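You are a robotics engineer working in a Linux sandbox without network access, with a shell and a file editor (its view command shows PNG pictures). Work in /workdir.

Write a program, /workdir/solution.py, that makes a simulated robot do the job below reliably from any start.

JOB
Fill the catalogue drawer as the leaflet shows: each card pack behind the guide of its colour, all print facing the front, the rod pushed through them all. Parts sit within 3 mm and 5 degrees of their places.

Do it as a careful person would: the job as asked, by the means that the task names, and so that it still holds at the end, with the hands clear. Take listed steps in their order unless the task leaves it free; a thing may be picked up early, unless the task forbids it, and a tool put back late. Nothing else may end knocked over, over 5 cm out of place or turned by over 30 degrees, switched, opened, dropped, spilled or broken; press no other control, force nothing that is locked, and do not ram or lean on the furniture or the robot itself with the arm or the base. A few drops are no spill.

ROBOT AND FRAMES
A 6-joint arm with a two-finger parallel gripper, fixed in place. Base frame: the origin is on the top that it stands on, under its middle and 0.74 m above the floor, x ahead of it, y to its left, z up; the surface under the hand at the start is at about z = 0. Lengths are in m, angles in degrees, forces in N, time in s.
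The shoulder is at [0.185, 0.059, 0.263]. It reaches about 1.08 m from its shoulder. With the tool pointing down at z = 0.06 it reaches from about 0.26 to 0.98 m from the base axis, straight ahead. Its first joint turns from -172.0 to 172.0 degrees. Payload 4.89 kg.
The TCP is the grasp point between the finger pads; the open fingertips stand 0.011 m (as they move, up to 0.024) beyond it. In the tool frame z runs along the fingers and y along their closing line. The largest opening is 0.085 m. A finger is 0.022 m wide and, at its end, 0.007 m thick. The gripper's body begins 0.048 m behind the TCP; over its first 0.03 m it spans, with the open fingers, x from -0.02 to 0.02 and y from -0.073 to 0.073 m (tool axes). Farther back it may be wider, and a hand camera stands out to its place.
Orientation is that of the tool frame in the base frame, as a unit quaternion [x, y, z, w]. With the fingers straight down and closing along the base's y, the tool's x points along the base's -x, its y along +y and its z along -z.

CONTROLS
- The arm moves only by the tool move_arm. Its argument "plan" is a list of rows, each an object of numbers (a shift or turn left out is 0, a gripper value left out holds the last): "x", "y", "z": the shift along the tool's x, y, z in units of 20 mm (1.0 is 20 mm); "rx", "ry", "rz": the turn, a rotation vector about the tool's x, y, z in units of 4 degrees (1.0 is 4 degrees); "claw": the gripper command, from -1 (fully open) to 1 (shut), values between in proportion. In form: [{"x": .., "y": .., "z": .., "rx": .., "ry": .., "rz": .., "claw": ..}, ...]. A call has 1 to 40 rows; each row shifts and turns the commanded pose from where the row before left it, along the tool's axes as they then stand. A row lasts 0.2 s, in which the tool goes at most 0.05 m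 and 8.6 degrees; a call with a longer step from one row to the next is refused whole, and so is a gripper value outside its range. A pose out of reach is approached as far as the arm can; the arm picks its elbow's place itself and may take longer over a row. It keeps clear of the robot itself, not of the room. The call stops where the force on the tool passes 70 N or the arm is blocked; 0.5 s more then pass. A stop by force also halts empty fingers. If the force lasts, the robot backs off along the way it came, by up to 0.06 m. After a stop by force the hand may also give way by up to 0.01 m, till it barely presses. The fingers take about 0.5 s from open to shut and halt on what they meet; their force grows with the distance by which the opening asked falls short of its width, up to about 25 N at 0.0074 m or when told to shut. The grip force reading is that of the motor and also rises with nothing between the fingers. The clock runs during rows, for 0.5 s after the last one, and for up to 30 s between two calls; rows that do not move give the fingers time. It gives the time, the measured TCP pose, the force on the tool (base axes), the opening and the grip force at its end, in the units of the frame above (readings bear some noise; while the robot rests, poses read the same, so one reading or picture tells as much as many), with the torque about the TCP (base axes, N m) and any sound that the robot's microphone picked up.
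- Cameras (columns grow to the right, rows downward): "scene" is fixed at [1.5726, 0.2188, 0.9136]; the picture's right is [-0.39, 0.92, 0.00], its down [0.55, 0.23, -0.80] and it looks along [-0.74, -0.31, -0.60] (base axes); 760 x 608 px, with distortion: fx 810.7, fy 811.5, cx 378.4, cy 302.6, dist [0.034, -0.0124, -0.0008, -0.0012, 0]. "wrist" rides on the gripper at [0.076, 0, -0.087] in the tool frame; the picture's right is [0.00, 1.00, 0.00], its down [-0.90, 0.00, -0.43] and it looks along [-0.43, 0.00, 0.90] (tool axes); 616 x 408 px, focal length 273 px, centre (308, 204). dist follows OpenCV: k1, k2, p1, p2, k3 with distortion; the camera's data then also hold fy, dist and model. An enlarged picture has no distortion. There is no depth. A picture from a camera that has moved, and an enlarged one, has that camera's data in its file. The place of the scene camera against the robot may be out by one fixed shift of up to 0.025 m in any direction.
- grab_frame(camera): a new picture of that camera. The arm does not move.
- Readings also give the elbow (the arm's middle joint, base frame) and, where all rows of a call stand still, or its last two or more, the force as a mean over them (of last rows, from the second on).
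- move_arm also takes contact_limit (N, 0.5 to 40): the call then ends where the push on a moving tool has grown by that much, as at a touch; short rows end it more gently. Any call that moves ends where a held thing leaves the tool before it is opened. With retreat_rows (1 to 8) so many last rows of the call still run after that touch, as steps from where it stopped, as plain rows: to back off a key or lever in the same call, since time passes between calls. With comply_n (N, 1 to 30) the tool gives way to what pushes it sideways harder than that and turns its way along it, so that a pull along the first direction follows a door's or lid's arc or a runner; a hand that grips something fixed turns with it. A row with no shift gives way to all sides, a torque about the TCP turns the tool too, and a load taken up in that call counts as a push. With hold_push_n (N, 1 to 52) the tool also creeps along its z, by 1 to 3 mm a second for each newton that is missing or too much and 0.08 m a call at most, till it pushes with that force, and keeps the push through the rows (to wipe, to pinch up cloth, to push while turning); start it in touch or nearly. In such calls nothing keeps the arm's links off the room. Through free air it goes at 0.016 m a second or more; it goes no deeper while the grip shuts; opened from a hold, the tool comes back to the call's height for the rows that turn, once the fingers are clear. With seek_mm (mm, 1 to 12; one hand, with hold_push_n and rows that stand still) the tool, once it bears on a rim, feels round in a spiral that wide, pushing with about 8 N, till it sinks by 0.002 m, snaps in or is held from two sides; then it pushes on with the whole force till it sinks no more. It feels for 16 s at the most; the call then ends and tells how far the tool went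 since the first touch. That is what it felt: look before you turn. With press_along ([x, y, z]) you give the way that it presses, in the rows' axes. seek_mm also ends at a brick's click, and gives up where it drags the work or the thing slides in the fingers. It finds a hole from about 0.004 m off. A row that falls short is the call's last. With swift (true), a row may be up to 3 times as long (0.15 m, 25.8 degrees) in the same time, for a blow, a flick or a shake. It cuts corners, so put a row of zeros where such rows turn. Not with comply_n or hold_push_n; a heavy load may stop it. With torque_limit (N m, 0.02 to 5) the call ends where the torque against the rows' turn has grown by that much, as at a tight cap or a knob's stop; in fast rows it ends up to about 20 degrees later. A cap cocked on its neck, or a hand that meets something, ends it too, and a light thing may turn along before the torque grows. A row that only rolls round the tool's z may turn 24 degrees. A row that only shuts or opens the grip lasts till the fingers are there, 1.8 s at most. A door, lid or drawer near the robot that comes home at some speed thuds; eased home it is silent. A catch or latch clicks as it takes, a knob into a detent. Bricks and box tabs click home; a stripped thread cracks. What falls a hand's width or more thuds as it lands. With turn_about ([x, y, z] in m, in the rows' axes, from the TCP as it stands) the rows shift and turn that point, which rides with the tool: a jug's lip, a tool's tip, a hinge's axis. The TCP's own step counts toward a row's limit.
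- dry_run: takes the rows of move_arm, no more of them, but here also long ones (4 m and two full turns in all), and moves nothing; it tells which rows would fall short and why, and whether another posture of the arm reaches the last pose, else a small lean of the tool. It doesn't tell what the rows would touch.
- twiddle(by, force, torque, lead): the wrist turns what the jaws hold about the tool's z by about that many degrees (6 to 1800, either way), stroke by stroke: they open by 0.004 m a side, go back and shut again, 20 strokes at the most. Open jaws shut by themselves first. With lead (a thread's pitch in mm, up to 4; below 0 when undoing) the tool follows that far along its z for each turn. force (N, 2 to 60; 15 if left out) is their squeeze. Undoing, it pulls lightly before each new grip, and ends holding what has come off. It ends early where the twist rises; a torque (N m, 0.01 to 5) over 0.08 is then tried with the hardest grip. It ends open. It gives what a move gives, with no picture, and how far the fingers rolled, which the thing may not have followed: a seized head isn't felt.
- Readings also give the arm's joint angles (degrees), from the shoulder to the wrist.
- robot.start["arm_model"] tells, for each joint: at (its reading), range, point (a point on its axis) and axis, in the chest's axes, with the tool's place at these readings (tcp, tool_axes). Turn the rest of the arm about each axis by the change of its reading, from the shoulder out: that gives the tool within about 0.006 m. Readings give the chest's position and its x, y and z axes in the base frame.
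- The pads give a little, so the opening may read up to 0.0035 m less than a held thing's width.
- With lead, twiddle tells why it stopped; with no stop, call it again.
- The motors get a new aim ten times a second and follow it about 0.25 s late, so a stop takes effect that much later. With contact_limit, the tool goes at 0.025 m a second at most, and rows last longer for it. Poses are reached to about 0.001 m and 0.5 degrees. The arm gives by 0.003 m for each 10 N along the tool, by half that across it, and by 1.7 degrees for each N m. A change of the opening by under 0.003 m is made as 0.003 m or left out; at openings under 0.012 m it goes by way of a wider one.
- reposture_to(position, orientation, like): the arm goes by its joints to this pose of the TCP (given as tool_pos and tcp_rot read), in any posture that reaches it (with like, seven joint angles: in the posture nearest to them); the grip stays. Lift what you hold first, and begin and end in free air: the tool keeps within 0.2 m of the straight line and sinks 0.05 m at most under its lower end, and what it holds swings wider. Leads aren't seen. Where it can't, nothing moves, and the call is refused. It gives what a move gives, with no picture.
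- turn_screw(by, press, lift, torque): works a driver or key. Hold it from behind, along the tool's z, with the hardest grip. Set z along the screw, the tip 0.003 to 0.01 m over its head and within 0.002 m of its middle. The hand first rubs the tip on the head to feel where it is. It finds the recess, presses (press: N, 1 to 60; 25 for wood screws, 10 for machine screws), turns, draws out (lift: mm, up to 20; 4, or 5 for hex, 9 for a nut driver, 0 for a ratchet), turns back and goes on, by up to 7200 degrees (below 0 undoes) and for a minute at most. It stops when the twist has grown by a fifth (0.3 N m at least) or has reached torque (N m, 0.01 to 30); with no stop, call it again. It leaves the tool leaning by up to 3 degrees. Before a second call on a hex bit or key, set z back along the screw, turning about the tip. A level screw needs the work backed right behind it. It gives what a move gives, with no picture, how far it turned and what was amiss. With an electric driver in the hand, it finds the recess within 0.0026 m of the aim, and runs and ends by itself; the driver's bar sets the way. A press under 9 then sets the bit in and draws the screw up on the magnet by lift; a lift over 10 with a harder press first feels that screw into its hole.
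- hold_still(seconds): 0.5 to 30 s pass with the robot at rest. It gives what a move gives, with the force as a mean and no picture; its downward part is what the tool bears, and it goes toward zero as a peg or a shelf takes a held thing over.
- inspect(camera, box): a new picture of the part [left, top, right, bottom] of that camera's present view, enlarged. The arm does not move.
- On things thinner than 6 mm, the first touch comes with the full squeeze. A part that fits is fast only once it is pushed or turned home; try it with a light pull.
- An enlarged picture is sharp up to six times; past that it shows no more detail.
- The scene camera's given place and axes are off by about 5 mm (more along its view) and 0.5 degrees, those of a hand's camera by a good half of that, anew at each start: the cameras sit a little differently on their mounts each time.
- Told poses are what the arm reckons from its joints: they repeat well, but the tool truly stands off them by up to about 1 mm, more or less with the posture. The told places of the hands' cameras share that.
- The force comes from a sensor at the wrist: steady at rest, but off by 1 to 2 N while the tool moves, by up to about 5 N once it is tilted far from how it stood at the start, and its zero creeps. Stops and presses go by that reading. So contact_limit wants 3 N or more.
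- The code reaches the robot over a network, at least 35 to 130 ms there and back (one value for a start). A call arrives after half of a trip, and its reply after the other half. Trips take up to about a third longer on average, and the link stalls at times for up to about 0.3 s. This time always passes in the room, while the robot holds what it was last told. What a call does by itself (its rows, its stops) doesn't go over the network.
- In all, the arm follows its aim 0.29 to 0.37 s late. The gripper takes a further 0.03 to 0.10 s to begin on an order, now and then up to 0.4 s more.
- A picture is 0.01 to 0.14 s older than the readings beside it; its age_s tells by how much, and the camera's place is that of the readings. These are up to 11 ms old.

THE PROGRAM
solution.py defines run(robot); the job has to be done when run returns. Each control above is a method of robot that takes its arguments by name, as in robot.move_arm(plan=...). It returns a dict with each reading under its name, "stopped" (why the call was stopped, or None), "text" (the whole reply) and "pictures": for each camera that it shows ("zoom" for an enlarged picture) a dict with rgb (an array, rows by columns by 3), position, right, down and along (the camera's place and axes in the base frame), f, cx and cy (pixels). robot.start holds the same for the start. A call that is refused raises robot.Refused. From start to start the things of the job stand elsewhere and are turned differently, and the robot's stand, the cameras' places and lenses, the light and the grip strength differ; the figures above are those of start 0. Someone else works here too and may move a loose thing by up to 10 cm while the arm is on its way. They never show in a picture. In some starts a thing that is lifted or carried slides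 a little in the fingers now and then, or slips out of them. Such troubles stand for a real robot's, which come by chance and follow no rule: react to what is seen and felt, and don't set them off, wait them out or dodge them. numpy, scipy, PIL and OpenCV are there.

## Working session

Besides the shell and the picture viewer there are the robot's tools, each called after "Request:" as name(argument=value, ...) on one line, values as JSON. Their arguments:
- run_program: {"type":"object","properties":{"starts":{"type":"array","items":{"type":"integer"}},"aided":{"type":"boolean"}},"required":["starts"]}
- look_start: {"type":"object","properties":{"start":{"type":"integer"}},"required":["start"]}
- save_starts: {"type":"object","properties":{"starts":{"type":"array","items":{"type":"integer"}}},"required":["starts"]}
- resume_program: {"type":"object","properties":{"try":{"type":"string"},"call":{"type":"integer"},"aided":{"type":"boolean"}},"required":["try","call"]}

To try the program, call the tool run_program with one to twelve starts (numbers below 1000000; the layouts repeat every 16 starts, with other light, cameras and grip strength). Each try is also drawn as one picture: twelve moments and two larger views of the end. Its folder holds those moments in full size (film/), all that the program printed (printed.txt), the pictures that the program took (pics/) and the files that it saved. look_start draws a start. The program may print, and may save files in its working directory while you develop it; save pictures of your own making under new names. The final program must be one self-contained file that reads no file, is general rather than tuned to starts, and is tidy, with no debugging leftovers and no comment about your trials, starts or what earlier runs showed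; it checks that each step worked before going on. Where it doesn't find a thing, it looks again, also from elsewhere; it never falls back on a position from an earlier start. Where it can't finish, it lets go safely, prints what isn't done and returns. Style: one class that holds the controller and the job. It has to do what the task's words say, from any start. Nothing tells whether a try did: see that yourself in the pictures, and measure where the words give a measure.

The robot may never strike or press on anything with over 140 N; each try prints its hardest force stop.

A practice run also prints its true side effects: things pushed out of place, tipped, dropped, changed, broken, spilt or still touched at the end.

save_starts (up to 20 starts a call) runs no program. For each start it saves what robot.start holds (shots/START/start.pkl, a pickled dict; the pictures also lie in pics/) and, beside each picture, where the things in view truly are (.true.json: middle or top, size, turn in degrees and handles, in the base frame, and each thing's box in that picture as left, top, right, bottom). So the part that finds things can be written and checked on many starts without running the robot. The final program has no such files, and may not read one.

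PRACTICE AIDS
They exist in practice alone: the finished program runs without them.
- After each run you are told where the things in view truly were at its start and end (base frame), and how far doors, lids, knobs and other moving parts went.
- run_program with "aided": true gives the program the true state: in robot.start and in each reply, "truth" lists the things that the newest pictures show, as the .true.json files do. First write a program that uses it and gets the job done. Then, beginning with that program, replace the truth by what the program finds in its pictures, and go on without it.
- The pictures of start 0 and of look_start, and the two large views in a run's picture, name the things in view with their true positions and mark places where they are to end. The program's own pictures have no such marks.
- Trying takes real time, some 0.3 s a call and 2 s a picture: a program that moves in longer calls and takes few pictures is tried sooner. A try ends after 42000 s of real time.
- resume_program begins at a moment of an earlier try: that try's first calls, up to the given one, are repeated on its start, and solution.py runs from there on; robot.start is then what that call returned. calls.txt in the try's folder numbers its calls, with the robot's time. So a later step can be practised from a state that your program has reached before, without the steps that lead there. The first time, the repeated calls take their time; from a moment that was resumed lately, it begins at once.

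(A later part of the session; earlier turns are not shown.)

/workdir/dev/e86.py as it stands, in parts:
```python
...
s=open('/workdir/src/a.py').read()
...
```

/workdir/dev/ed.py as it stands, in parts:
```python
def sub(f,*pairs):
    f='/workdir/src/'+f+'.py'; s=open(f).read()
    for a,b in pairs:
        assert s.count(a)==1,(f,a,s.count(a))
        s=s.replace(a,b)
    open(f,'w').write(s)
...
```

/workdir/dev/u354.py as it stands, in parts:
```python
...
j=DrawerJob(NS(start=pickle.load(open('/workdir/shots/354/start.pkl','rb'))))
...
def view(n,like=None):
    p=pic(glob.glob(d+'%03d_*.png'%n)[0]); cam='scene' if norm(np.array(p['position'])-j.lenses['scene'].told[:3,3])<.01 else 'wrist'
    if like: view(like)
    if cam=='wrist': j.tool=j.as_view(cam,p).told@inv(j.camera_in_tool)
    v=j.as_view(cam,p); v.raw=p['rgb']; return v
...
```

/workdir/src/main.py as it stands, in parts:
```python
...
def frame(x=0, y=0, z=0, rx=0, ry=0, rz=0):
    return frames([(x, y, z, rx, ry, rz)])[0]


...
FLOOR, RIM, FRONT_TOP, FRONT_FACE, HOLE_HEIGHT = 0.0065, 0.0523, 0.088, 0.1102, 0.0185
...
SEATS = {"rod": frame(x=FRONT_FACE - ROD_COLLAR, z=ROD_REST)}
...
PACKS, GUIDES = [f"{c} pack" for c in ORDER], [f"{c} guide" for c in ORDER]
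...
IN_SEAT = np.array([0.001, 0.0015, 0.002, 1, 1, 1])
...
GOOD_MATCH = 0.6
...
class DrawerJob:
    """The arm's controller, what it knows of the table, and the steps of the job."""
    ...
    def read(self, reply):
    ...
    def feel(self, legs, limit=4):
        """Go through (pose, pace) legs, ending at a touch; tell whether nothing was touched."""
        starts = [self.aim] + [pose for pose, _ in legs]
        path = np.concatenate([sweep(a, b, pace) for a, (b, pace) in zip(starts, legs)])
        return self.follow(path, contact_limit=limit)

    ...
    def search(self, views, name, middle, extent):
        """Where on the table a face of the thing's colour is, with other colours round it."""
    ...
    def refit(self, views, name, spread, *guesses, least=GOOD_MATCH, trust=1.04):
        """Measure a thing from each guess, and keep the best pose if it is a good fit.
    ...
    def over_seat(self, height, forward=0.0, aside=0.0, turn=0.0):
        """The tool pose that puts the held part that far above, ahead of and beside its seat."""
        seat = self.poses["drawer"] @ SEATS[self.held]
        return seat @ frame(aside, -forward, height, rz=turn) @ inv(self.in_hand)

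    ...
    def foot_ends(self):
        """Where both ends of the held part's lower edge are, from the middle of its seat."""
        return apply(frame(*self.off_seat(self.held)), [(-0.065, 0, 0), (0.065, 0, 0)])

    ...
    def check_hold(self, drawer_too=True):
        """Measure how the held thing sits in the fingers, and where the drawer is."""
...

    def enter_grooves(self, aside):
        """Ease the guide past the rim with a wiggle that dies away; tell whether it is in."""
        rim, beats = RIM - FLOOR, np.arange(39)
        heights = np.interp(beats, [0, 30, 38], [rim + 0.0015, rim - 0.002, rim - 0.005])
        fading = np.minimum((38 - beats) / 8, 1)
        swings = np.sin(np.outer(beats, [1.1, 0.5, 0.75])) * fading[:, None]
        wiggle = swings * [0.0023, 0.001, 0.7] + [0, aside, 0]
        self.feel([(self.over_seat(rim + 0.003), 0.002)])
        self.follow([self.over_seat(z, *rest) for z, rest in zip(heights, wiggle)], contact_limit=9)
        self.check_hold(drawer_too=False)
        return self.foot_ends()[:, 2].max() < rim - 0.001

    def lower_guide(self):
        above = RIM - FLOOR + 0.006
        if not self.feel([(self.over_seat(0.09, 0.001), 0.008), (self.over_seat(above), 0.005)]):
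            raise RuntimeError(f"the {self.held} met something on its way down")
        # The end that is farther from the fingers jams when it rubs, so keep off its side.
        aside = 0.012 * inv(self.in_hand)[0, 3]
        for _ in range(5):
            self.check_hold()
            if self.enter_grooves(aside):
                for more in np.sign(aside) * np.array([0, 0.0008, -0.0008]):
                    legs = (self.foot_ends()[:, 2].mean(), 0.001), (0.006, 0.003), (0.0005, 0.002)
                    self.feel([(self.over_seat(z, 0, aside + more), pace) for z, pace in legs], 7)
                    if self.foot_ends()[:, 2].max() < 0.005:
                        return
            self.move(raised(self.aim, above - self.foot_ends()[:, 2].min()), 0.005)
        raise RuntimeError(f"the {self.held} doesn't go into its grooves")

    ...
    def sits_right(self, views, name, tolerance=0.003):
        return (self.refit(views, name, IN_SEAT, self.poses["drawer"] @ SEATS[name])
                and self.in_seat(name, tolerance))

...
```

```bash
cd /workdir; cat > dev/t27.py <<'E'
import glob,re,numpy as np
np.set_printoptions(suppress=True,linewidth=200,precision=2)
H=[];S=[]
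vec=lambda s:np.array(s.split(),float)
for f in sorted(glob.glob('/workdir/runs/*/log.txt')):
    d=f.split('/')[-2]
    if int(d[:3])<55: continue
    L=open(f).read().split('\n')
    for i,l in enumerate(L):
        if l.startswith('< enter_grooves') and L[i-1].startswith('HOLD'):
            v=vec(re.search(r'vs seat \[(.*?)\]',L[i-1])[1]); H.append((v[2]+abs(np.radians(v[4]))*65,d,L[i-1].split()[1]))
        m=re.match(r'SITS (\w+) (\w+) (\w+) \[(.*?)\]',l)
        if m:
            ms=[];k=i-1
            while L[k].startswith('measure') and m[1]+' '+m[2] in L[k]: ms.append(float(re.search(r'match ([\d.]+)',L[k])[1])); k-=1
            if ms: S.append((m[2],m[3]=='True',max(ms),vec(m[4])[2],d,m[1],L[i-1].split('pics')[1].split(']')[0].count(',')+1))
h=np.array([x[0] for x in H]); print(len(h),dict(zip(range(38,50),np.histogram(h,np.arange(38,51))[0].tolist())))
print([(round(float(a),1),b,c) for a,b,c in H if 42.3<a<45])
for k in('pack','guide'):
    for n in(2,3):
        a=np.array([x[2:4] for x in S if x[0]==k and x[1] and x[6]==n]); print(k,n,len(a),'match',np.sort(a[:,0])[:8],'z',np.sort(a[:,1])[:6])
E
python3 dev/t27.py
```

```text
610 {38: 6, 39: 51, 40: 229, 41: 149, 42: 32, 43: 54, 44: 31, 45: 16, 46: 29, 47: 6, 48: 2, 49: 0}
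[(44.2, '055_start161', 'blue'), (43.7, '055_start163', 'yellow'), (42.4, '055_start163', 'green'), (42.6, '055_start165', 'white'), (44.1, '055_start171', 'orange'), (43.2, '055_start172', 'yellow'), (42.4, '055_start172', 'yellow'), (43.7, '055_start172', 'pink'), (43.6, '055_start172', 'pink'), (43.9, '055_start172', 'pink'), (44.8, '055_start173', 'blue'), (44.4, '055_start173', 'green'), (43.7, '064_start163', 'orange'), (44.6, '064_start165', 'orange'), (44.3, '064_start165', 'blue'), (44.2, '064_start165', 'yellow'), (43.4, '064_start165', 'green'), (43.1, '064_start172', 'yellow'), (43.3, '064_start175', 'yellow'), (44.0, '064_start175', 'green'), (43.4, '072_start203', 'green'), (44.3, '073_start213', 'blue'), (44.0, '073_start213', 'yellow'), (43.7, '073_start213', 'yellow'), (44.1, '073_start214', 'orange'), (44.3, '073_start217', 'yellow'), (43.3, '073_start218', 'green'), (43.8, '073_start222', 'yellow'), (43.3, '073_start224', 'green'), (43.9, '075_start213', 'yellow'), (43.9, '075_start213', 'yellow'), (44.4, '075_start213', 'pink'), (43.5, '075_start225', 'yellow'), (44.5, '075_start227', 'green'), (43.6, '075_start228', 'orange'), (43.5, '075_start228', 'white'), (44.0, '075_start228', 'blue'), (42.3, '075_start230', 'white'), (43.4, '075_start230', 'white'), (42.4, '075_start230', 'blue'), (44.2, '075_start230', 'blue'), (43.1, '075_start230', 'blue'), (44.1, '075_start233', 'yellow'), (43.8, '075_start234', 'white'), (43.7, '075_start234', 'green'), (43.3, '083_start234', 'orange'), (43.4, '083_start234', 'blue'), (42.9, '083_start444', 'green'), (43.3, '083_start444', 'green'), (44.8, '083_start458', 'green'), (42.3, '083_start458', 'green'), (43.9, '083_start469', 'yellow'), (43.1, '084_start127', 'orange'), (44.2, '084_start127', 'blue'), (44.2, '084_start127',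 'yellow'), (44.3, '084_start127', 'yellow'), (44.1, '084_start127', 'yellow'), (43.7, '084_start127', 'pink'), (43.1, '084_start127', 'pink'), (42.7, '084_start127', 'pink'), (43.7, '084_start127', 'pink'), (42.4, '084_start127', 'pink'), (44.2, '084_start400', 'white'), (42.5, '084_start400', 'white'), (44.1, '084_start400', 'yellow'), (42.3, '084_start401', 'yellow'), (43.5, '084_start403', 'yellow'), (43.2, '084_start403', 'green'), (44.1, '084_start404', 'orange'), (44.4, '084_start404', 'blue'), (44.3, '084_start405', 'white'), (43.0, '084_start406', 'yellow'), (44.4, '084_start407', 'orange'), (44.2, '084_start407', 'orange'), (43.5, '084_start407', 'green'), (43.3, '084_start408', 'yellow'), (43.8, '087_start127', 'green'), (42.9, '087_start444', 'orange'), (43.0, '087_start444', 'yellow'), (42.7, '087_start444', 'pink'), (44.6, '087_start458', 'white'), (43.5, '087_start458', 'blue'), (43.5, '087_start458', 'green'), (43.9, '089_start302', 'green'), (43.5, '089_start303', 'orange'), (42.3, '089_start303', 'white'), (43.6, '089_start303', 'green'), (43.6, '089_start315', 'blue'), (42.4, '089_start316', 'green'), (43.6, '089_start317', 'orange'), (43.0, '090_start316', 'yellow'), (43.9, '090_start316', 'yellow'), (42.5, '090_start316', 'yellow'), (44.2, '090_start500', 'yellow'), (43.6, '090_start501', 'blue'), (43.9, '090_start501', 'pink'), (44.1, '090_start503', 'blue'), (43.5, '090_start503', 'green'), (44.5, '090_start506', 'orange'), (43.9, '090_start507', 'orange'), (44.5, '090_start507', 'blue'), (43.8, '090_start512', 'yellow'), (43.9, '090_start513', 'green')]
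pack 2 484 match [0.73 0.74 0.75 0.78 0.8  0.82 0.82 0.82] z [-0.43 -0.4  -0.4  -0.36 -0.36 -0.33]
pack 3 479 match [0.79 0.79 0.8  0.8  0.81 0.81 0.81 0.82] z [-0.8  -0.75 -0.73 -0.71 -0.68 -0.66]
guide 2 484 match [0.8  0.82 0.84 0.84 0.85 0.85 0.85 0.85] z [-4.24 -3.2  -2.79 -2.72 -2.7  -2.49]
guide 3 480 match [0.8  0.8  0.81 0.82 0.82 0.82 0.82 0.82] z [-4.58 -3.51 -3.22 -3.1  -2.97 -2.81]
```

```bash
cd /workdir/dev; python3 - <<'E'
from ed import *
import glob
f=[c for c in 'abcde' if 'def enter_grooves' in open(f'/workdir/src/{c}.py').read()][0]
sub(f,('''    def enter_grooves(self, aside):
''','''    def depth_in_grooves(self):
        """Measure how far the higher end of the held guide's foot is below the rim."""
        self.check_hold(drawer_too=False)
        return RIM - FLOOR - self.foot_ends()[:, 2].max()

    def slide_down(self, aside, height):
        """Push the guide down its grooves to that height; tell whether the hand got there."""
        for more in np.sign(aside) * np.array([0, 0.0008, -0.0008]):
            legs = (self.foot_ends()[:, 2].mean(), 0.001), (height + 0.0055, 0.003), (height, 0.002)
            self.feel([(self.over_seat(z, 0, aside + more), pace) for z, pace in legs], 7)
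            if self.foot_ends()[:, 2].max() < height + 0.0045:
                return True
        return False

    def enter_grooves(self, aside):
'''),('''        self.check_hold(drawer_too=False)
        return self.foot_ends()[:, 2].max() < rim - 0.001
''','''        depth = self.depth_in_grooves()
        if 0.001 < depth < 0.004:
            # An end that still hangs on the rim isn't felt: the guide just pivots in the fingers.
            self.slide_down(aside, rim - 0.012)
            return self.depth_in_grooves() > 0.007
        return depth > 0.001
'''),('''            if self.enter_grooves(aside):
                for more in np.sign(aside) * np.array([0, 0.0008, -0.0008]):
                    legs = (self.foot_ends()[:, 2].mean(), 0.001), (0.006, 0.003), (0.0005, 0.002)
                    self.feel([(self.over_seat(z, 0, aside + more), pace) for z, pace in legs], 7)
                    if self.foot_ends()[:, 2].max() < 0.005:
                        return
''','''            if self.enter_grooves(aside) and self.slide_down(aside, 0.0005):
                return
'''),('''        return (self.refit(views, name, IN_SEAT, self.poses["drawer"] @ SEATS[name])
''','''        # Seen edge on, a cocked guide looks much like a seated one, so it has to match better.
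        least = 0.75 if name in GUIDES else GOOD_MATCH
        return (self.refit(views, name, IN_SEAT, self.poses["drawer"] @ SEATS[name], least=least)
'''))
E
cat > x24.py <<'E'

_eg = DrawerJob.enter_grooves
_forced = set()
def _hang(self, aside):
    if self.held in ("orange guide", "blue guide", "green guide") and self.held not in _forced:
        _forced.add(self.held)
        keep, s = self.in_hand, np.sign(aside)
        self.in_hand = keep @ frame(x=0.066 * s, rz=-1.5 * s) @ frame(x=-0.066 * s)
        self.slide_down(aside, RIM - FLOOR - 0.010)
        self.in_hand = keep
        d = self.depth_in_grooves()
        print("forced hang", self.held, round(1e3 * d, 1), np.round(1e3 * self.foot_ends()[:, 2], 1))
        return d > 0.007
    return _eg(self, aside)
DrawerJob.enter_grooves = _hang
E
cd ..; sh dev/mk.sh dev/x24.py; awk 'length>100' src/main.py | wc -l; grep -n "^class\|^def run" dev/debug.py
```

```text
0
11:class Spy:
26:class Dev(DrawerJob):
105:def run(robot):
```

Request:
run_program(starts=[354,316], aided=true)

```text
start 354: the program ran to its end; ended at 925 s after 523 calls; force stops 0; side effects: none; picture: runs/096_start354/film.png
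truly, at the start (base frame, m): catalogue drawer middle [0.462, -0.297, 0.044], turned 176.0 degrees; green card pack middle [0.677, -0.296, 0.038], turned 165.0 degrees; green guide board middle [0.081, -0.295, 0.053], turned 178.0 degrees; pink card pack middle [0.85, -0.113, 0.038], turned 58.0 degrees; pink guide board middle [0.242, -0.272, 0.053], turned 178.0 degrees; yellow card pack middle [0.667, -0.383, 0.038], turned 178.0 degrees; yellow guide board middle [0.239, -0.332, 0.053], turned 178.0 degrees; blue card pack middle [0.927, -0.363, 0.038], turned 170.0 degrees; blue guide board middle [0.082, -0.265, 0.053], turned 178.0 degrees; white card pack middle [0.681, -0.103, 0.038], turned 162.0 degrees; white guide board middle [0.079, -0.325, 0.053], turned 178.0 degrees; orange card pack middle [0.755, -0.204, 0.038], turned -176.0 degrees; orange guide board middle [0.24, -0.302, 0.053], turned 178.0 degrees; brass drawer rod middle [0.329, -0.045, 0.022], turned -156.0 degrees; rod cradle middle [0.31, -0.053, 0.013], turned -156.0 degrees
truly, at the end (base frame, m): catalogue drawer middle [0.457, -0.266, 0.044], turned 164.0 degrees; green card pack middle [0.388, -0.247, 0.044], turned -106.0 degrees; green guide board middle [0.373, -0.241, 0.054], turned -106.0 degrees; pink card pack middle [0.42, -0.256, 0.044], turned -106.0 degrees; pink guide board middle [0.404, -0.25, 0.054], turned -106.0 degrees; yellow card pack middle [0.453, -0.265, 0.044], turned -106.0 degrees; yellow guide board middle [0.436, -0.261, 0.054], turned -106.0 degrees; blue card pack middle [0.484, -0.275, 0.044], turned -106.0 degrees; blue guide board middle [0.467, -0.269, 0.054], turned -106.0 degrees; white card pack middle [0.514, -0.283, 0.044], turned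 -106.0 degrees; white guide board middle [0.499, -0.279, 0.054], turned -106.0 degrees; orange card pack middle [0.547, -0.292, 0.044], turned -106.0 degrees; orange guide board middle [0.53, -0.288, 0.054], turned -106.0 degrees; rod cradle middle [0.311, -0.054, 0.013], turned -156.0 degrees; leaflet middle [0.621, -0.535, 0.133], turned -175.0 degrees; slotted stand middle [0.16, -0.299, 0.011], turned 178.0 degrees
forced hang orange guide 1.8 [43.2 44. ]
Trying again: the white guide slipped out of the fingers.
Trying again: the white guide isn't to be seen.
Trying again: the blue guide slipped out of the fingers.
forced hang blue guide -2.3 [35.5 48.1]
forced hang green guide -1.4 [33.7 47.2]
The drawer is filled.

start 316: the program ran to its end; ended at 738 s after 425 calls; force stops 0; side effects: none; picture: runs/096_start316/film.png
truly, at the start (base frame, m): catalogue drawer middle [0.464, -0.369, 0.044], turned -178.0 degrees; green card pack middle [0.669, -0.331, 0.038], turned 179.0 degrees; green guide board middle [0.054, -0.414, 0.053], turned -168.0 degrees; pink card pack middle [0.873, -0.219, 0.038], turned -163.0 degrees; pink guide board middle [0.204, -0.352, 0.053], turned -168.0 degrees; yellow card pack middle [0.715, -0.415, 0.038], turned 137.0 degrees; yellow guide board middle [0.217, -0.411, 0.053], turned -168.0 degrees; blue card pack middle [0.886, -0.443, 0.038], turned -154.0 degrees; blue guide board middle [0.048, -0.385, 0.053], turned -168.0 degrees; white card pack middle [0.617, -0.167, 0.038], turned 16.0 degrees; white guide board middle [0.06, -0.443, 0.053], turned -168.0 degrees; orange card pack middle [0.819, -0.299, 0.038], turned -16.0 degrees; orange guide board middle [0.21, -0.382, 0.053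], turned -168.0 degrees; brass drawer rod middle [0.272, -0.094, 0.022], turned 147.0 degrees; leaflet middle [0.523, -0.603, 0.133], turned -180.0 degrees; slotted stand middle [0.132, -0.398, 0.011], turned -168.0 degrees
truly, at the end (base frame, m): catalogue drawer middle [0.461, -0.402, 0.044], turned -166.0 degrees; green card pack middle [0.391, -0.419, 0.044], turned -76.0 degrees; green guide board middle [0.375, -0.424, 0.054], turned -76.0 degrees; pink card pack middle [0.424, -0.412, 0.044], turned -76.0 degrees; pink guide board middle [0.408, -0.416, 0.054], turned -76.0 degrees; yellow card pack middle [0.456, -0.403, 0.044], turned -75.0 degrees; yellow guide board middle [0.439, -0.408, 0.054], turned -76.0 degrees; blue card pack middle [0.488, -0.397, 0.044], turned -75.0 degrees; blue guide board middle [0.472, -0.398, 0.054], turned -76.0 degrees; white card pack middle [0.52, -0.387, 0.044], turned -76.0 degrees; white guide board middle [0.503, -0.391, 0.054], turned -76.0 degrees; orange card pack middle [0.552, -0.379, 0.044], turned -76.0 degrees; orange guide board middle [0.535, -0.383, 0.054], turned -76.0 degrees; leaflet middle [0.523, -0.603, 0.133], turned -180.0 degrees; slotted stand middle [0.132, -0.398, 0.011], turned -168.0 degrees; rod cradle middle [0.255, -0.082, 0.013], turned 147.0 degrees
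forced hang orange guide -0.1 [45.8 45.9]
forced hang blue guide -0.5 [36.6 46.3]
forced hang green guide -0.3 [46.1 45.8]
The drawer is filled.
```

```bash
cd /workdir; grep -h WORST runs/096_*/log.txt | cut -c1-160; cd dev; timeout 400 python3 - <<'E'
from u354 import *
j.opening=.007; vs=[view(232),view(233)]
print([bool(j.sits_right(vs,g)) for _ in range(12)])
E
cd /workdir; sh dev/mk.sh; cp src/main.py solution.py; python3 -m py_compile solution.py; cp solution.py dev/solution_v97.py; cp -r src src_v97; grep -c "forced\|Spy\|truth" solution.py; wc -l solution.py
```

```text
WORST blue pack [1.83 0.4  0.   0.7 ] yaw 0.7
WORST yellow pack [0.16 1.88 0.   0.19] yaw 0.19
[False, False, False, False, False, False, False, False, False, False, False, False]
0
1820 solution.py
```

Request:
run_program(starts=[357,358,359,360,361,362,363,364,365,366,367,370])

```text
start 357: the program ran to its end; ended at 823 s after 423 calls; force stops 0; side effects: none; picture: runs/097_start357/film.png
truly, at the start (base frame, m): catalogue drawer middle [0.486, -0.33, 0.044], turned 175.0 degrees; green card pack middle [0.752, -0.359, 0.038], turned -179.0 degrees; green guide board middle [0.102, -0.348, 0.053], turned 178.0 degrees; pink card pack middle [0.828, -0.147, 0.038], turned -17.0 degrees; pink guide board middle [0.263, -0.324, 0.053], turned 178.0 degrees; yellow card pack middle [0.736, -0.412, 0.038], turned 174.0 degrees; yellow guide board middle [0.261, -0.384, 0.053], turned 178.0 degrees; blue card pack middle [0.888, -0.5, 0.038], turned -178.0 degrees; blue guide board middle [0.103, -0.318, 0.053], turned 178.0 degrees; white card pack middle [0.717, -0.241, 0.038], turned 36.0 degrees; white guide board middle [0.101, -0.378, 0.053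], turned 178.0 degrees; orange card pack middle [0.897, -0.324, 0.038], turned 13.0 degrees; orange guide board middle [0.262, -0.354, 0.053], turned 178.0 degrees; brass drawer rod middle [0.369, -0.134, 0.022], turned 158.0 degrees; slotted stand middle [0.182, -0.351, 0.011], turned 178.0 degrees; rod cradle middle [0.35, -0.126, 0.013], turned 158.0 degrees
truly, at the end (base frame, m): catalogue drawer middle [0.485, -0.416, 0.044], turned -174.0 degrees; green card pack middle [0.412, -0.423, 0.044], turned -84.0 degrees; green guide board middle [0.397, -0.426, 0.054], turned -84.0 degrees; pink card pack middle [0.446, -0.421, 0.044], turned -84.0 degrees; pink guide board middle [0.43, -0.423, 0.054], turned -84.0 degrees; yellow card pack middle [0.479, -0.417, 0.044], turned -84.0 degrees; yellow guide board middle [0.463, -0.42, 0.054], turned -83.0 degrees; blue card pack middle [0.511, -0.414, 0.044], turned -84.0 degrees; blue guide board middle [0.495, -0.415, 0.054], turned -84.0 degrees; white card pack middle [0.544, -0.41, 0.044], turned -84.0 degrees; white guide board middle [0.528, -0.412, 0.054], turned -84.0 degrees; orange card pack middle [0.577, -0.407, 0.044], turned -84.0 degrees; orange guide board middle [0.56, -0.407, 0.054], turned -84.0 degrees; leaflet middle [0.483, -0.601, 0.133], turned -179.0 degrees; rod cradle middle [0.35, -0.127, 0.013], turned 158.0 degrees; slotted stand middle [0.182, -0.351, 0.011], turned 178.0 degrees
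While making room for the rod: the drawer isn't where it was.
The drawer is filled.

start 358: the program ran to its end; ended at 895 s after 523 calls; force stops 0; side effects: none; picture: runs/097_start358/film.png
truly, at the start (base frame, m): catalogue drawer middle [0.462, -0.324, 0.044], turned 153.0 degrees; green card pack middle [0.733, -0.283, 0.038], turned -178.0 degrees; green guide board middle [0.057, -0.279, 0.053], turned 165.0 degrees; pink card pack middle [0.9, -0.142, 0.038], turned -146.0 degrees; pink guide board middle [0.219, -0.292, 0.053], turned 165.0 degrees; yellow card pack middle [0.724, -0.38, 0.038], turned 17.0 degrees; yellow guide board middle [0.203, -0.35, 0.053], turned 165.0 degrees; blue card pack middle [0.92, -0.353, 0.038], turned 173.0 degrees; blue guide board middle [0.065, -0.25, 0.053], turned 165.0 degrees; white card pack middle [0.642, -0.118, 0.038], turned -178.0 degrees; white guide board middle [0.049, -0.308, 0.053], turned 165.0 degrees; orange card pack middle [0.87, -0.235, 0.038], turned -175.0 degrees; orange guide board middle [0.211, -0.321, 0.053], turned 165.0 degrees; brass drawer rod middle [0.298, -0.065, 0.022], turned 162.0 degrees; leaflet middle [0.54, -0.569, 0.133], turned 180.0 degrees
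truly, at the end (base frame, m): catalogue drawer middle [0.462, -0.324, 0.044], turned 153.0 degrees; green card pack middle [0.398, -0.291, 0.044], turned -116.0 degrees; green guide board middle [0.383, -0.284, 0.054], turned -117.0 degrees; pink card pack middle [0.427, -0.306, 0.044], turned -117.0 degrees; pink guide board middle [0.413, -0.299, 0.054], turned -117.0 degrees; yellow card pack middle [0.456, -0.321, 0.044], turned -116.0 degrees; yellow guide board middle [0.442, -0.313, 0.054], turned -117.0 degrees; blue card pack middle [0.486, -0.336, 0.044], turned -117.0 degrees; blue guide board middle [0.472, -0.328, 0.054], turned -117.0 degrees; white card pack middle [0.516, -0.351, 0.044], turned -117.0 degrees; white guide board middle [0.502, -0.343, 0.054], turned -117.0 degrees; orange card pack middle [0.545, -0.365, 0.044], turned -117.0 degrees; orange guide board middle [0.53, -0.359, 0.054], turned -117.0 degrees; brass drawer rod middle [0.453, -0.319, 0.017], turned 153.0 degrees; leaflet middle [0.54, -0.569, 0.133], turned 180.0 degrees; rod cradle middle [0.279, -0.058, 0.013], turned 162.0 degrees
Trying again: the white guide doesn't go into its grooves.
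Trying again: the green pack met something on its way down.
The drawer is filled.

start 359: the program ran to its end; ended at 757 s after 443 calls; force stops 0; side effects: none; picture: runs/097_start359/film.png
truly, at the start (base frame, m): catalogue drawer middle [0.461, -0.358, 0.044], turned 179.0 degrees; green card pack middle [0.704, -0.363, 0.038], turned -164.0 degrees; green guide board middle [0.075, -0.402, 0.053], turned 164.0 degrees; pink card pack middle [0.823, -0.171, 0.038], turned -177.0 degrees; pink guide board middle [0.237, -0.416, 0.053], turned 164.0 degrees; yellow card pack middle [0.676, -0.459, 0.038], turned -172.0 degrees; yellow guide board middle [0.221, -0.474, 0.053], turned 164.0 degrees; blue card pack middle [0.855, -0.474, 0.038], turned 159.0 degrees; blue guide board middle [0.083, -0.373, 0.053], turned 164.0 degrees; white card pack middle [0.631, -0.18, 0.038], turned -156.0 degrees; white guide board middle [0.067, -0.431, 0.053], turned 164.0 degrees; orange card pack middle [0.851, -0.256, 0.038], turned -158.0 degrees; orange guide board middle [0.229, -0.445, 0.053], turned 164.0 degrees; brass drawer rod middle [0.288, -0.117, 0.022], turned -172.0 degrees; slotted stand middle [0.152, -0.423, 0.011], turned 164.0 degrees; leaflet middle [0.555, -0.606, 0.133], turned -178.0 degrees
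truly, at the end (base frame, m): catalogue drawer middle [0.46, -0.352, 0.044], turned 176.0 degrees; green card pack middle [0.388, -0.347, 0.044], turned -94.0 degrees; green guide board middle [0.372, -0.346, 0.054], turned -94.0 degrees; pink card pack middle [0.421, -0.35, 0.044], turned -94.0 degrees; pink guide board middle [0.404, -0.349, 0.054], turned -93.0 degrees; yellow card pack middle [0.454, -0.352, 0.044], turned -94.0 degrees; yellow guide board middle [0.437, -0.351, 0.054], turned -94.0 degrees; blue card pack middle [0.487, -0.355, 0.044], turned -94.0 degrees; blue guide board middle [0.47, -0.353, 0.054], turned -94.0 degrees; white card pack middle [0.519, -0.356, 0.044], turned -94.0 degrees; white guide board middle [0.503, -0.356, 0.054], turned -94.0 degrees; orange card pack middle [0.553, -0.359, 0.044], turned -94.0 degrees; orange guide board middle [0.536, -0.358, 0.054], turned -94.0 degrees; rod cradle middle [0.268, -0.12, 0.013], turned -172.0 degrees; leaflet middle [0.555, -0.606, 0.133], turned -178.0 degrees; slotted stand middle [0.152, -0.423, 0.011], turned 164.0 degrees
The drawer is filled.

start 360: the program ran to its end; ended at 726 s after 421 calls; force stops 0; side effects: none; picture: runs/097_start360/film.png
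truly, at the start (base frame, m): catalogue drawer middle [0.434, -0.346, 0.044], turned -168.0 degrees; green card pack middle [0.65, -0.328, 0.038], turned -177.0 degrees; green guide board middle [0.002, -0.33, 0.053], turned -177.0 degrees; pink card pack middle [0.776, -0.162, 0.038], turned -168.0 degrees; pink guide board middle [0.16, -0.291, 0.053], turned -177.0 degrees; yellow card pack middle [0.712, -0.427, 0.038], turned -81.0 degrees; yellow guide board middle [0.163, -0.351, 0.053], turned -177.0 degrees; blue card pack middle [0.835, -0.456, 0.038], turned 167.0 degrees; blue guide board middle [0.0, -0.3, 0.053], turned -177.0 degrees; white card pack middle [0.574, -0.146, 0.038], turned 146.0 degrees; white guide board middle [0.003, -0.36, 0.053], turned -177.0 degrees; orange card pack middle [0.856, -0.263, 0.038], turned -161.0 degrees; orange guide board middle [0.161, -0.321, 0.053], turned -177.0 degrees; brass drawer rod middle [0.332, -0.07, 0.022], turned 168.0 degrees; slotted stand middle [0.082, -0.325, 0.011], turned -177.0 degrees; leaflet middle [0.489, -0.61, 0.133], turned 178.0 degrees
truly, at the end (base frame, m): catalogue drawer middle [0.434, -0.35, 0.044], turned -167.0 degrees; green card pack middle [0.364, -0.366, 0.044], turned -76.0 degrees; green guide board middle [0.349, -0.37, 0.054], turned -76.0 degrees; pink card pack middle [0.397, -0.359, 0.044], turned -77.0 degrees; pink guide board middle [0.38, -0.363, 0.054], turned -77.0 degrees; yellow card pack middle [0.429, -0.351, 0.044], turned -77.0 degrees; yellow guide board middle [0.412, -0.356, 0.054], turned -77.0 degrees; blue card pack middle [0.461, -0.344, 0.044], turned -76.0 degrees; blue guide board middle [0.444, -0.347, 0.054], turned -77.0 degrees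; white card pack middle [0.492, -0.335, 0.044], turned -76.0 degrees; white guide board middle [0.477, -0.34, 0.054], turned -76.0 degrees; orange card pack middle [0.525, -0.328, 0.044], turned -77.0 degrees; orange guide board middle [0.509, -0.332, 0.054], turned -77.0 degrees; rod cradle middle [0.313, -0.065, 0.013], turned 168.0 degrees; leaflet middle [0.489, -0.61, 0.133], turned 178.0 degrees; slotted stand middle [0.082, -0.326, 0.011], turned -177.0 degrees
Trying again: the white pack slipped out of the fingers.
The drawer is filled.

start 361: the program ran to its end; ended at 712 s after 396 calls; force stops 0; side effects: none; picture: runs/097_start361/film.png
truly, at the start (base frame, m): catalogue drawer middle [0.504, -0.377, 0.044], turned -171.0 degrees; green card pack middle [0.721, -0.361, 0.038], turned 172.0 degrees; green guide board middle [0.071, -0.43, 0.053], turned -179.0 degrees; pink card pack middle [0.795, -0.24, 0.038], turned 80.0 degrees; pink guide board middle [0.23, -0.397, 0.053], turned -179.0 degrees; yellow card pack middle [0.736, -0.444, 0.038], turned -176.0 degrees; yellow guide board middle [0.232, -0.457, 0.053], turned -179.0 degrees; blue card pack middle [0.886, -0.491, 0.038], turned -145.0 degrees; blue guide board middle [0.071, -0.4, 0.053], turned -179.0 degrees; white card pack middle [0.656, -0.156, 0.038], turned 66.0 degrees; white guide board middle [0.072, -0.46, 0.053], turned -179.0 degrees; orange card pack middle [0.902, -0.301, 0.038], turned -175.0 degrees; orange guide board middle [0.231, -0.427, 0.053], turned -179.0 degrees; brass drawer rod middle [0.318, -0.146, 0.022], turned -168.0 degrees; rod cradle middle [0.299, -0.15, 0.013], turned -168.0 degrees
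truly, at the end (base frame, m): catalogue drawer middle [0.495, -0.351, 0.044], turned 178.0 degrees; green card pack middle [0.423, -0.349, 0.044], turned -92.0 degrees; green guide board middle [0.407, -0.347, 0.054], turned -92.0 degrees; pink card pack middle [0.456, -0.349, 0.044], turned -92.0 degrees; pink guide board middle [0.439, -0.349, 0.054], turned -92.0 degrees; yellow card pack middle [0.489, -0.351, 0.044], turned -92.0 degrees; yellow guide board middle [0.472, -0.35, 0.054], turned -92.0 degrees; blue card pack middle [0.522, -0.352, 0.044], turned -93.0 degrees; blue guide board middle [0.505, -0.351, 0.054], turned -92.0 degrees; white card pack middle [0.554, -0.353, 0.044], turned -93.0 degrees; white guide board middle [0.538, -0.353, 0.054], turned -92.0 degrees; orange card pack middle [0.587, -0.355, 0.044], turned -92.0 degrees; orange guide board middle [0.571, -0.355, 0.054], turned -92.0 degrees; brass drawer rod middle [0.485, -0.351, 0.017], turned 177.0 degrees; rod cradle middle [0.299, -0.151, 0.013], turned -168.0 degrees; leaflet middle [0.55, -0.618, 0.133], turned 179.0 degrees
The drawer is filled.

start 362: the program ran to its end; ended at 850 s after 462 calls; force stops 0; side effects: none; picture: runs/097_start362/film.png
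truly, at the start (base frame, m): catalogue drawer middle [0.447, -0.366, 0.044], turned 159.0 degrees; green card pack middle [0.674, -0.348, 0.038], turned 177.0 degrees; green guide board middle [0.024, -0.471, 0.053], turned -156.0 degrees; pink card pack middle [0.834, -0.147, 0.038], turned -178.0 degrees; pink guide board middle [0.158, -0.378, 0.053], turned -156.0 degrees; yellow card pack middle [0.681, -0.433, 0.038], turned -40.0 degrees; yellow guide board middle [0.182, -0.433, 0.053], turned -156.0 degrees; blue card pack middle [0.82, -0.531, 0.038], turned -164.0 degrees; blue guide board middle [0.012, -0.443, 0.053], turned -156.0 degrees; white card pack middle [0.649, -0.185, 0.038], turned 159.0 degrees; white guide board middle [0.036, -0.498, 0.053], turned -156.0 degrees; orange card pack middle [0.819, -0.442, 0.038], turned -156.0 degrees; orange guide board middle [0.17, -0.405, 0.053], turned -156.0 degrees; brass drawer rod middle [0.3, -0.128, 0.022], turned 162.0 degrees; rod cradle middle [0.281, -0.121, 0.013], turned 162.0 degrees
truly, at the end (base frame, m): catalogue drawer middle [0.447, -0.366, 0.044], turned 159.0 degrees; green card pack middle [0.38, -0.339, 0.044], turned -111.0 degrees; green guide board middle [0.364, -0.334, 0.054], turned -111.0 degrees; pink card pack middle [0.41, -0.352, 0.044], turned -111.0 degrees; pink guide board middle [0.396, -0.346, 0.054], turned -111.0 degrees; yellow card pack middle [0.441, -0.363, 0.044], turned -111.0 degrees; yellow guide board middle [0.426, -0.358, 0.054], turned -111.0 degrees; blue card pack middle [0.472, -0.376, 0.044], turned -111.0 degrees; blue guide board middle [0.457, -0.369, 0.054], turned -111.0 degrees; white card pack middle [0.503, -0.388, 0.044],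 turned -111.0 degrees; white guide board middle [0.488, -0.381, 0.054], turned -111.0 degrees; orange card pack middle [0.534, -0.398, 0.044], turned -111.0 degrees; orange guide board middle [0.518, -0.393, 0.054], turned -111.0 degrees; leaflet middle [0.522, -0.598, 0.133], turned -180.0 degrees; rod cradle middle [0.281, -0.121, 0.013], turned 162.0 degrees
Trying again: the blue pack slipped out of the fingers.
Trying again: the yellow guide slipped out of the fingers.
Trying again: the green guide slipped out of the fingers.
The drawer is filled.

start 363: the program ran to its end; ended at 831 s after 466 calls; force stops 0; side effects: none; picture: runs/097_start363/film.png
truly, at the start (base frame, m): catalogue drawer middle [0.436, -0.365, 0.044], turned -179.0 degrees; green card pack middle [0.661, -0.366, 0.038], turned 175.0 degrees; green guide board middle [0.031, -0.438, 0.053], turned -177.0 degrees; pink card pack middle [0.811, -0.204, 0.038], turned -154.0 degrees; pink guide board middle [0.189, -0.399, 0.053], turned -177.0 degrees; yellow card pack middle [0.641, -0.413, 0.038], turned -180.0 degrees; yellow guide board middle [0.193, -0.459, 0.053], turned -177.0 degrees; blue card pack middle [0.831, -0.478, 0.038], turned 165.0 degrees; blue guide board middle [0.03, -0.408, 0.053], turned -177.0 degrees; white card pack middle [0.553, -0.175, 0.038], turned 82.0 degrees; white guide board middle [0.033, -0.468, 0.053], turned -177.0 degrees; orange card pack middle [0.849, -0.335, 0.038], turned 32.0 degrees; orange guide board middle [0.191, -0.429, 0.053], turned -177.0 degrees; brass drawer rod middle [0.269, -0.227, 0.022], turned 173.0 degrees; rod cradle middle [0.249, -0.224, 0.013], turned 173.0 degrees
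truly, at the end (base frame, m): catalogue drawer middle [0.434, -0.355, 0.044], turned 177.0 degrees; green card pack middle [0.362, -0.35, 0.044], turned -93.0 degrees; green guide board middle [0.346, -0.35, 0.054], turned -93.0 degrees; pink card pack middle [0.395, -0.352, 0.044], turned -93.0 degrees; pink guide board middle [0.379, -0.352, 0.054], turned -93.0 degrees; yellow card pack middle [0.428, -0.355, 0.044], turned -94.0 degrees; yellow guide board middle [0.412, -0.354, 0.054], turned -93.0 degrees; blue card pack middle [0.461, -0.357, 0.044], turned -93.0 degrees; blue guide board middle [0.445, -0.355, 0.054], turned -93.0 degrees; white card pack middle [0.493, -0.358, 0.044], turned -93.0 degrees; white guide board middle [0.477, -0.357, 0.054], turned -93.0 degrees; orange card pack middle [0.527, -0.36, 0.044], turned -93.0 degrees; orange guide board middle [0.51, -0.36, 0.054], turned -93.0 degrees; rod cradle middle [0.249, -0.224, 0.013], turned 173.0 degrees; leaflet middle [0.535, -0.58, 0.133], turned -178.0 degrees; slotted stand middle [0.111, -0.433, 0.011], turned -177.0 degrees
Trying again: the rod slipped out of the fingers.
The drawer is filled.

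start 364: the program ran to its end; ended at 758 s after 440 calls; force stops 0; side effects: none; picture: runs/097_start364/film.png
truly, at the start (base frame, m): catalogue drawer middle [0.464, -0.369, 0.044], turned -178.0 degrees; green card pack middle [0.669, -0.331, 0.038], turned 179.0 degrees; green guide board middle [0.054, -0.414, 0.053], turned -168.0 degrees; pink card pack middle [0.873, -0.219, 0.038], turned -163.0 degrees; pink guide board middle [0.204, -0.352, 0.053], turned -168.0 degrees; yellow card pack middle [0.715, -0.415, 0.038], turned 137.0 degrees; yellow guide board middle [0.217, -0.411, 0.053], turned -168.0 degrees; blue card pack middle [0.886, -0.443, 0.038], turned -154.0 degrees; blue guide board middle [0.048, -0.385, 0.053], turned -168.0 degrees; white card pack middle [0.617, -0.167, 0.038], turned 16.0 degrees; white guide board middle [0.06, -0.443, 0.053], turned -168.0 degrees; orange card pack middle [0.819, -0.299, 0.038], turned -16.0 degrees; orange guide board middle [0.21, -0.382, 0.053], turned -168.0 degrees; brass drawer rod middle [0.272, -0.094, 0.022], turned 147.0 degrees; rod cradle middle [0.255, -0.082, 0.013], turned 147.0 degrees; leaflet middle [0.523, -0.603, 0.133], turned -180.0 degrees
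truly, at the end (base frame, m): catalogue drawer middle [0.453, -0.286, 0.044], turned 177.0 degrees; green card pack middle [0.381, -0.282, 0.044], turned -93.0 degrees; green guide board middle [0.365, -0.282, 0.054], turned -92.0 degrees; pink card pack middle [0.414, -0.284, 0.044], turned -93.0 degrees; pink guide board middle [0.398, -0.284, 0.054], turned -93.0 degrees; yellow card pack middle [0.447, -0.286, 0.044], turned -92.0 degrees; yellow guide board middle [0.431, -0.286, 0.054], turned -93.0 degrees; blue card pack middle [0.481, -0.288, 0.044], turned -92.0 degrees; blue guide board middle [0.464, -0.287, 0.054], turned -92.0 degrees; white card pack middle [0.513, -0.289, 0.044], turned -92.0 degrees; white guide board middle [0.497, -0.289, 0.054], turned -93.0 degrees; orange card pack middle [0.546, -0.291, 0.044], turned -93.0 degrees; orange guide board middle [0.529, -0.29, 0.054], turned -93.0 degrees; rod cradle middle [0.255, -0.082, 0.013], turned 147.0 degrees; slotted stand middle [0.132, -0.398, 0.011], turned -168.0 degrees; leaflet middle [0.523, -0.603, 0.133], turned -180.0 degrees
While making room for the rod: the drawer isn't where it was.
The drawer is filled.

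start 365: the program ran to its end; ended at 703 s after 411 calls; force stops 0; side effects: none; picture: runs/097_start365/film.png
truly, at the start (base frame, m): catalogue drawer middle [0.517, -0.359, 0.044], turned 175.0 degrees; green card pack middle [0.721, -0.367, 0.038], turned -172.0 degrees; green guide board middle [0.104, -0.393, 0.053], turned -175.0 degrees; pink card pack middle [0.834, -0.161, 0.038], turned -43.0 degrees; pink guide board middle [0.261, -0.349, 0.053], turned -175.0 degrees; yellow card pack middle [0.731, -0.42, 0.038], turned -177.0 degrees; yellow guide board middle [0.266, -0.409, 0.053], turned -175.0 degrees; blue card pack middle [0.884, -0.448, 0.038], turned 173.0 degrees; blue guide board middle [0.101, -0.363, 0.053], turned -175.0 degrees; white card pack middle [0.661, -0.153, 0.038], turned -173.0 degrees; white guide board middle [0.106, -0.423, 0.053], turned -175.0 degrees; orange card pack middle [0.915, -0.304, 0.038], turned -162.0 degrees; orange guide board middle [0.263, -0.379, 0.053], turned -175.0 degrees; brass drawer rod middle [0.317, -0.155, 0.022], turned -147.0 degrees; rod cradle middle [0.3, -0.166, 0.013], turned -147.0 degrees; leaflet middle [0.49, -0.58, 0.133], turned 178.0 degrees
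truly, at the end (base frame, m): catalogue drawer middle [0.514, -0.336, 0.044], turned 166.0 degrees; green card pack middle [0.444, -0.32, 0.044], turned -104.0 degrees; green guide board middle [0.428, -0.315, 0.054], turned -104.0 degrees; pink card pack middle [0.477, -0.326, 0.044], turned -104.0 degrees; pink guide board middle [0.46, -0.323, 0.054], turned -104.0 degrees; yellow card pack middle [0.509, -0.335, 0.044], turned -104.0 degrees; yellow guide board middle [0.492, -0.332, 0.054], turned -104.0 degrees; blue card pack middle [0.54, -0.343, 0.044], turned -104.0 degrees; blue guide board middle [0.524, -0.339, 0.054], turned -104.0 degrees; white card pack middle [0.572, -0.351, 0.044], turned -104.0 degrees; white guide board middle [0.557, -0.347, 0.054], turned -104.0 degrees; orange card pack middle [0.605, -0.359, 0.044], turned -104.0 degrees; orange guide board middle [0.589, -0.354, 0.054], turned -104.0 degrees; leaflet middle [0.49, -0.58, 0.133], turned 178.0 degrees; rod cradle middle [0.3, -0.166, 0.013], turned -147.0 degrees; slotted stand middle [0.184, -0.386, 0.011], turned -175.0 degrees
The drawer is filled.

start 366: the program ran to its end; ended at 779 s after 424 calls; force stops 0; side effects: none; picture: runs/097_start366/film.png
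truly, at the start (base frame, m): catalogue drawer middle [0.426, -0.344, 0.044], turned 172.0 degrees; green card pack middle [0.676, -0.341, 0.038], turned 175.0 degrees; green guide board middle [0.032, -0.348, 0.053], turned 171.0 degrees; pink card pack middle [0.849, -0.2, 0.038], turned 146.0 degrees; pink guide board middle [0.194, -0.343, 0.053], turned 171.0 degrees; yellow card pack middle [0.691, -0.44, 0.038], turned -176.0 degrees; yellow guide board middle [0.185, -0.403, 0.053], turned 171.0 degrees; blue card pack middle [0.877, -0.459, 0.038], turned -150.0 degrees; blue guide board middle [0.036, -0.318, 0.053], turned 171.0 degrees; white card pack middle [0.693, -0.22, 0.038], turned -173.0 degrees; white guide board middle [0.027, -0.377, 0.053], turned 171.0 degrees; orange card pack middle [0.822, -0.357, 0.038], turned -163.0 degrees; orange guide board middle [0.19, -0.373, 0.053], turned 171.0 degrees; brass drawer rod middle [0.325, -0.155, 0.022], turned -163.0 degrees; rod cradle middle [0.305, -0.161, 0.013], turned -163.0 degrees
truly, at the end (base frame, m): catalogue drawer middle [0.425, -0.336, 0.044], turned 169.0 degrees; green card pack middle [0.354, -0.322, 0.044], turned -101.0 degrees; green guide board middle [0.339, -0.319, 0.054], turned -101.0 degrees; pink card pack middle [0.387, -0.328, 0.044], turned -101.0 degrees; pink guide board middle [0.37, -0.326, 0.054], turned -101.0 degrees; yellow card pack middle [0.419, -0.335, 0.044], turned -101.0 degrees; yellow guide board middle [0.403, -0.332, 0.054], turned -101.0 degrees; blue card pack middle [0.451, -0.342, 0.044], turned -102.0 degrees; blue guide board middle [0.435, -0.338, 0.054], turned -101.0 degrees; white card pack middle [0.484, -0.347, 0.044], turned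 -101.0 degrees; white guide board middle [0.468, -0.345, 0.054], turned -101.0 degrees; orange card pack middle [0.517, -0.354, 0.044], turned -102.0 degrees; orange guide board middle [0.501, -0.351, 0.054], turned -101.0 degrees; rod cradle middle [0.305, -0.161, 0.013], turned -163.0 degrees; leaflet middle [0.58, -0.62, 0.133], turned -179.0 degrees; slotted stand middle [0.111, -0.36, 0.011], turned 171.0 degrees
The drawer is filled.

start 367: the program ran to its end; ended at 771 s after 426 calls; force stops 0; side effects: none; picture: runs/097_start367/film.png
truly, at the start (base frame, m): catalogue drawer middle [0.511, -0.285, 0.044], turned -180.0 degrees; green card pack middle [0.72, -0.295, 0.038], turned -178.0 degrees; green guide board middle [0.121, -0.311, 0.053], turned -175.0 degrees; pink card pack middle [0.898, -0.218, 0.038], turned 170.0 degrees; pink guide board middle [0.278, -0.269, 0.053], turned -175.0 degrees; yellow card pack middle [0.797, -0.376, 0.038], turned -33.0 degrees; yellow guide board middle [0.283, -0.328, 0.053], turned -175.0 degrees; blue card pack middle [0.842, -0.508, 0.038], turned -50.0 degrees; blue guide board middle [0.119, -0.281, 0.053], turned -175.0 degrees; white card pack middle [0.742, -0.113, 0.038], turned 142.0 degrees; white guide board middle [0.124, -0.341, 0.053], turned -175.0 degrees; orange card pack middle [0.882, -0.293, 0.038], turned 174.0 degrees; orange guide board middle [0.281, -0.298, 0.053], turned -175.0 degrees; brass drawer rod middle [0.314, -0.083, 0.022], turned -176.0 degrees; rod cradle middle [0.294, -0.084, 0.013], turned -176.0 degrees
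truly, at the end (base frame, m): catalogue drawer middle [0.507, -0.251, 0.044], turned 167.0 degrees; green card pack middle [0.437, -0.233, 0.044], turned -104.0 degrees; green guide board middle [0.421, -0.231, 0.054], turned -103.0 degrees; pink card pack middle [0.468, -0.241, 0.044], turned -103.0 degrees; pink guide board middle [0.453, -0.238, 0.054], turned -103.0 degrees; yellow card pack middle [0.501, -0.25, 0.044], turned -103.0 degrees; yellow guide board middle [0.485, -0.246, 0.054], turned -104.0 degrees; blue card pack middle [0.533, -0.256, 0.044], turned -103.0 degrees; blue guide board middle [0.518, -0.254, 0.054], turned -103.0 degrees; white card pack middle [0.566, -0.265, 0.044], turned -104.0 degrees; white guide board middle [0.549, -0.261, 0.054], turned -103.0 degrees; orange card pack middle [0.598, -0.272, 0.044], turned -103.0 degrees; orange guide board middle [0.581, -0.269, 0.054], turned -103.0 degrees; rod cradle middle [0.294, -0.085, 0.013], turned -176.0 degrees; leaflet middle [0.422, -0.568, 0.133], turned 180.0 degrees; slotted stand middle [0.201, -0.305, 0.011], turned -175.0 degrees
The drawer is filled.

start 370: the program ran to its end; ended at 794 s after 436 calls; force stops 0; side effects: none; picture: runs/097_start370/film.png
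truly, at the start (base frame, m): catalogue drawer middle [0.462, -0.297, 0.044], turned 176.0 degrees; green card pack middle [0.677, -0.296, 0.038], turned 165.0 degrees; green guide board middle [0.081, -0.295, 0.053], turned 178.0 degrees; pink card pack middle [0.85, -0.113, 0.038], turned 58.0 degrees; pink guide board middle [0.242, -0.272, 0.053], turned 178.0 degrees; yellow card pack middle [0.667, -0.383, 0.038], turned 178.0 degrees; yellow guide board middle [0.239, -0.332, 0.053], turned 178.0 degrees; blue card pack middle [0.927, -0.363, 0.038], turned 170.0 degrees; blue guide board middle [0.082, -0.265, 0.053], turned 178.0 degrees; white card pack middle [0.681, -0.103, 0.038], turned 162.0 degrees; white guide board middle [0.079, -0.325, 0.053], turned 178.0 degrees; orange card pack middle [0.755, -0.204, 0.038], turned -176.0 degrees; orange guide board middle [0.24, -0.302, 0.053], turned 178.0 degrees; brass drawer rod middle [0.329, -0.045, 0.022], turned -156.0 degrees; rod cradle middle [0.31, -0.053, 0.013], turned -156.0 degrees
truly, at the end (base frame, m): catalogue drawer middle [0.459, -0.265, 0.044], turned 164.0 degrees; green card pack middle [0.39, -0.244, 0.044], turned -106.0 degrees; green guide board middle [0.374, -0.24, 0.054], turned -106.0 degrees; pink card pack middle [0.421, -0.255, 0.044], turned -106.0 degrees; pink guide board middle [0.406, -0.251, 0.054], turned -106.0 degrees; yellow card pack middle [0.453, -0.263, 0.044], turned -106.0 degrees; yellow guide board middle [0.437, -0.26, 0.054], turned -106.0 degrees; blue card pack middle [0.485, -0.274, 0.044], turned -106.0 degrees; blue guide board middle [0.469, -0.268, 0.054], turned -106.0 degrees; white card pack middle [0.516, -0.282, 0.044], turned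 -106.0 degrees; white guide board middle [0.501, -0.277, 0.054], turned -106.0 degrees; orange card pack middle [0.548, -0.291, 0.044], turned -106.0 degrees; orange guide board middle [0.533, -0.288, 0.054], turned -106.0 degrees; rod cradle middle [0.31, -0.053, 0.013], turned -156.0 degrees; leaflet middle [0.621, -0.535, 0.133], turned -175.0 degrees; slotted stand middle [0.16, -0.299, 0.011], turned 178.0 degrees
The drawer is filled.
```

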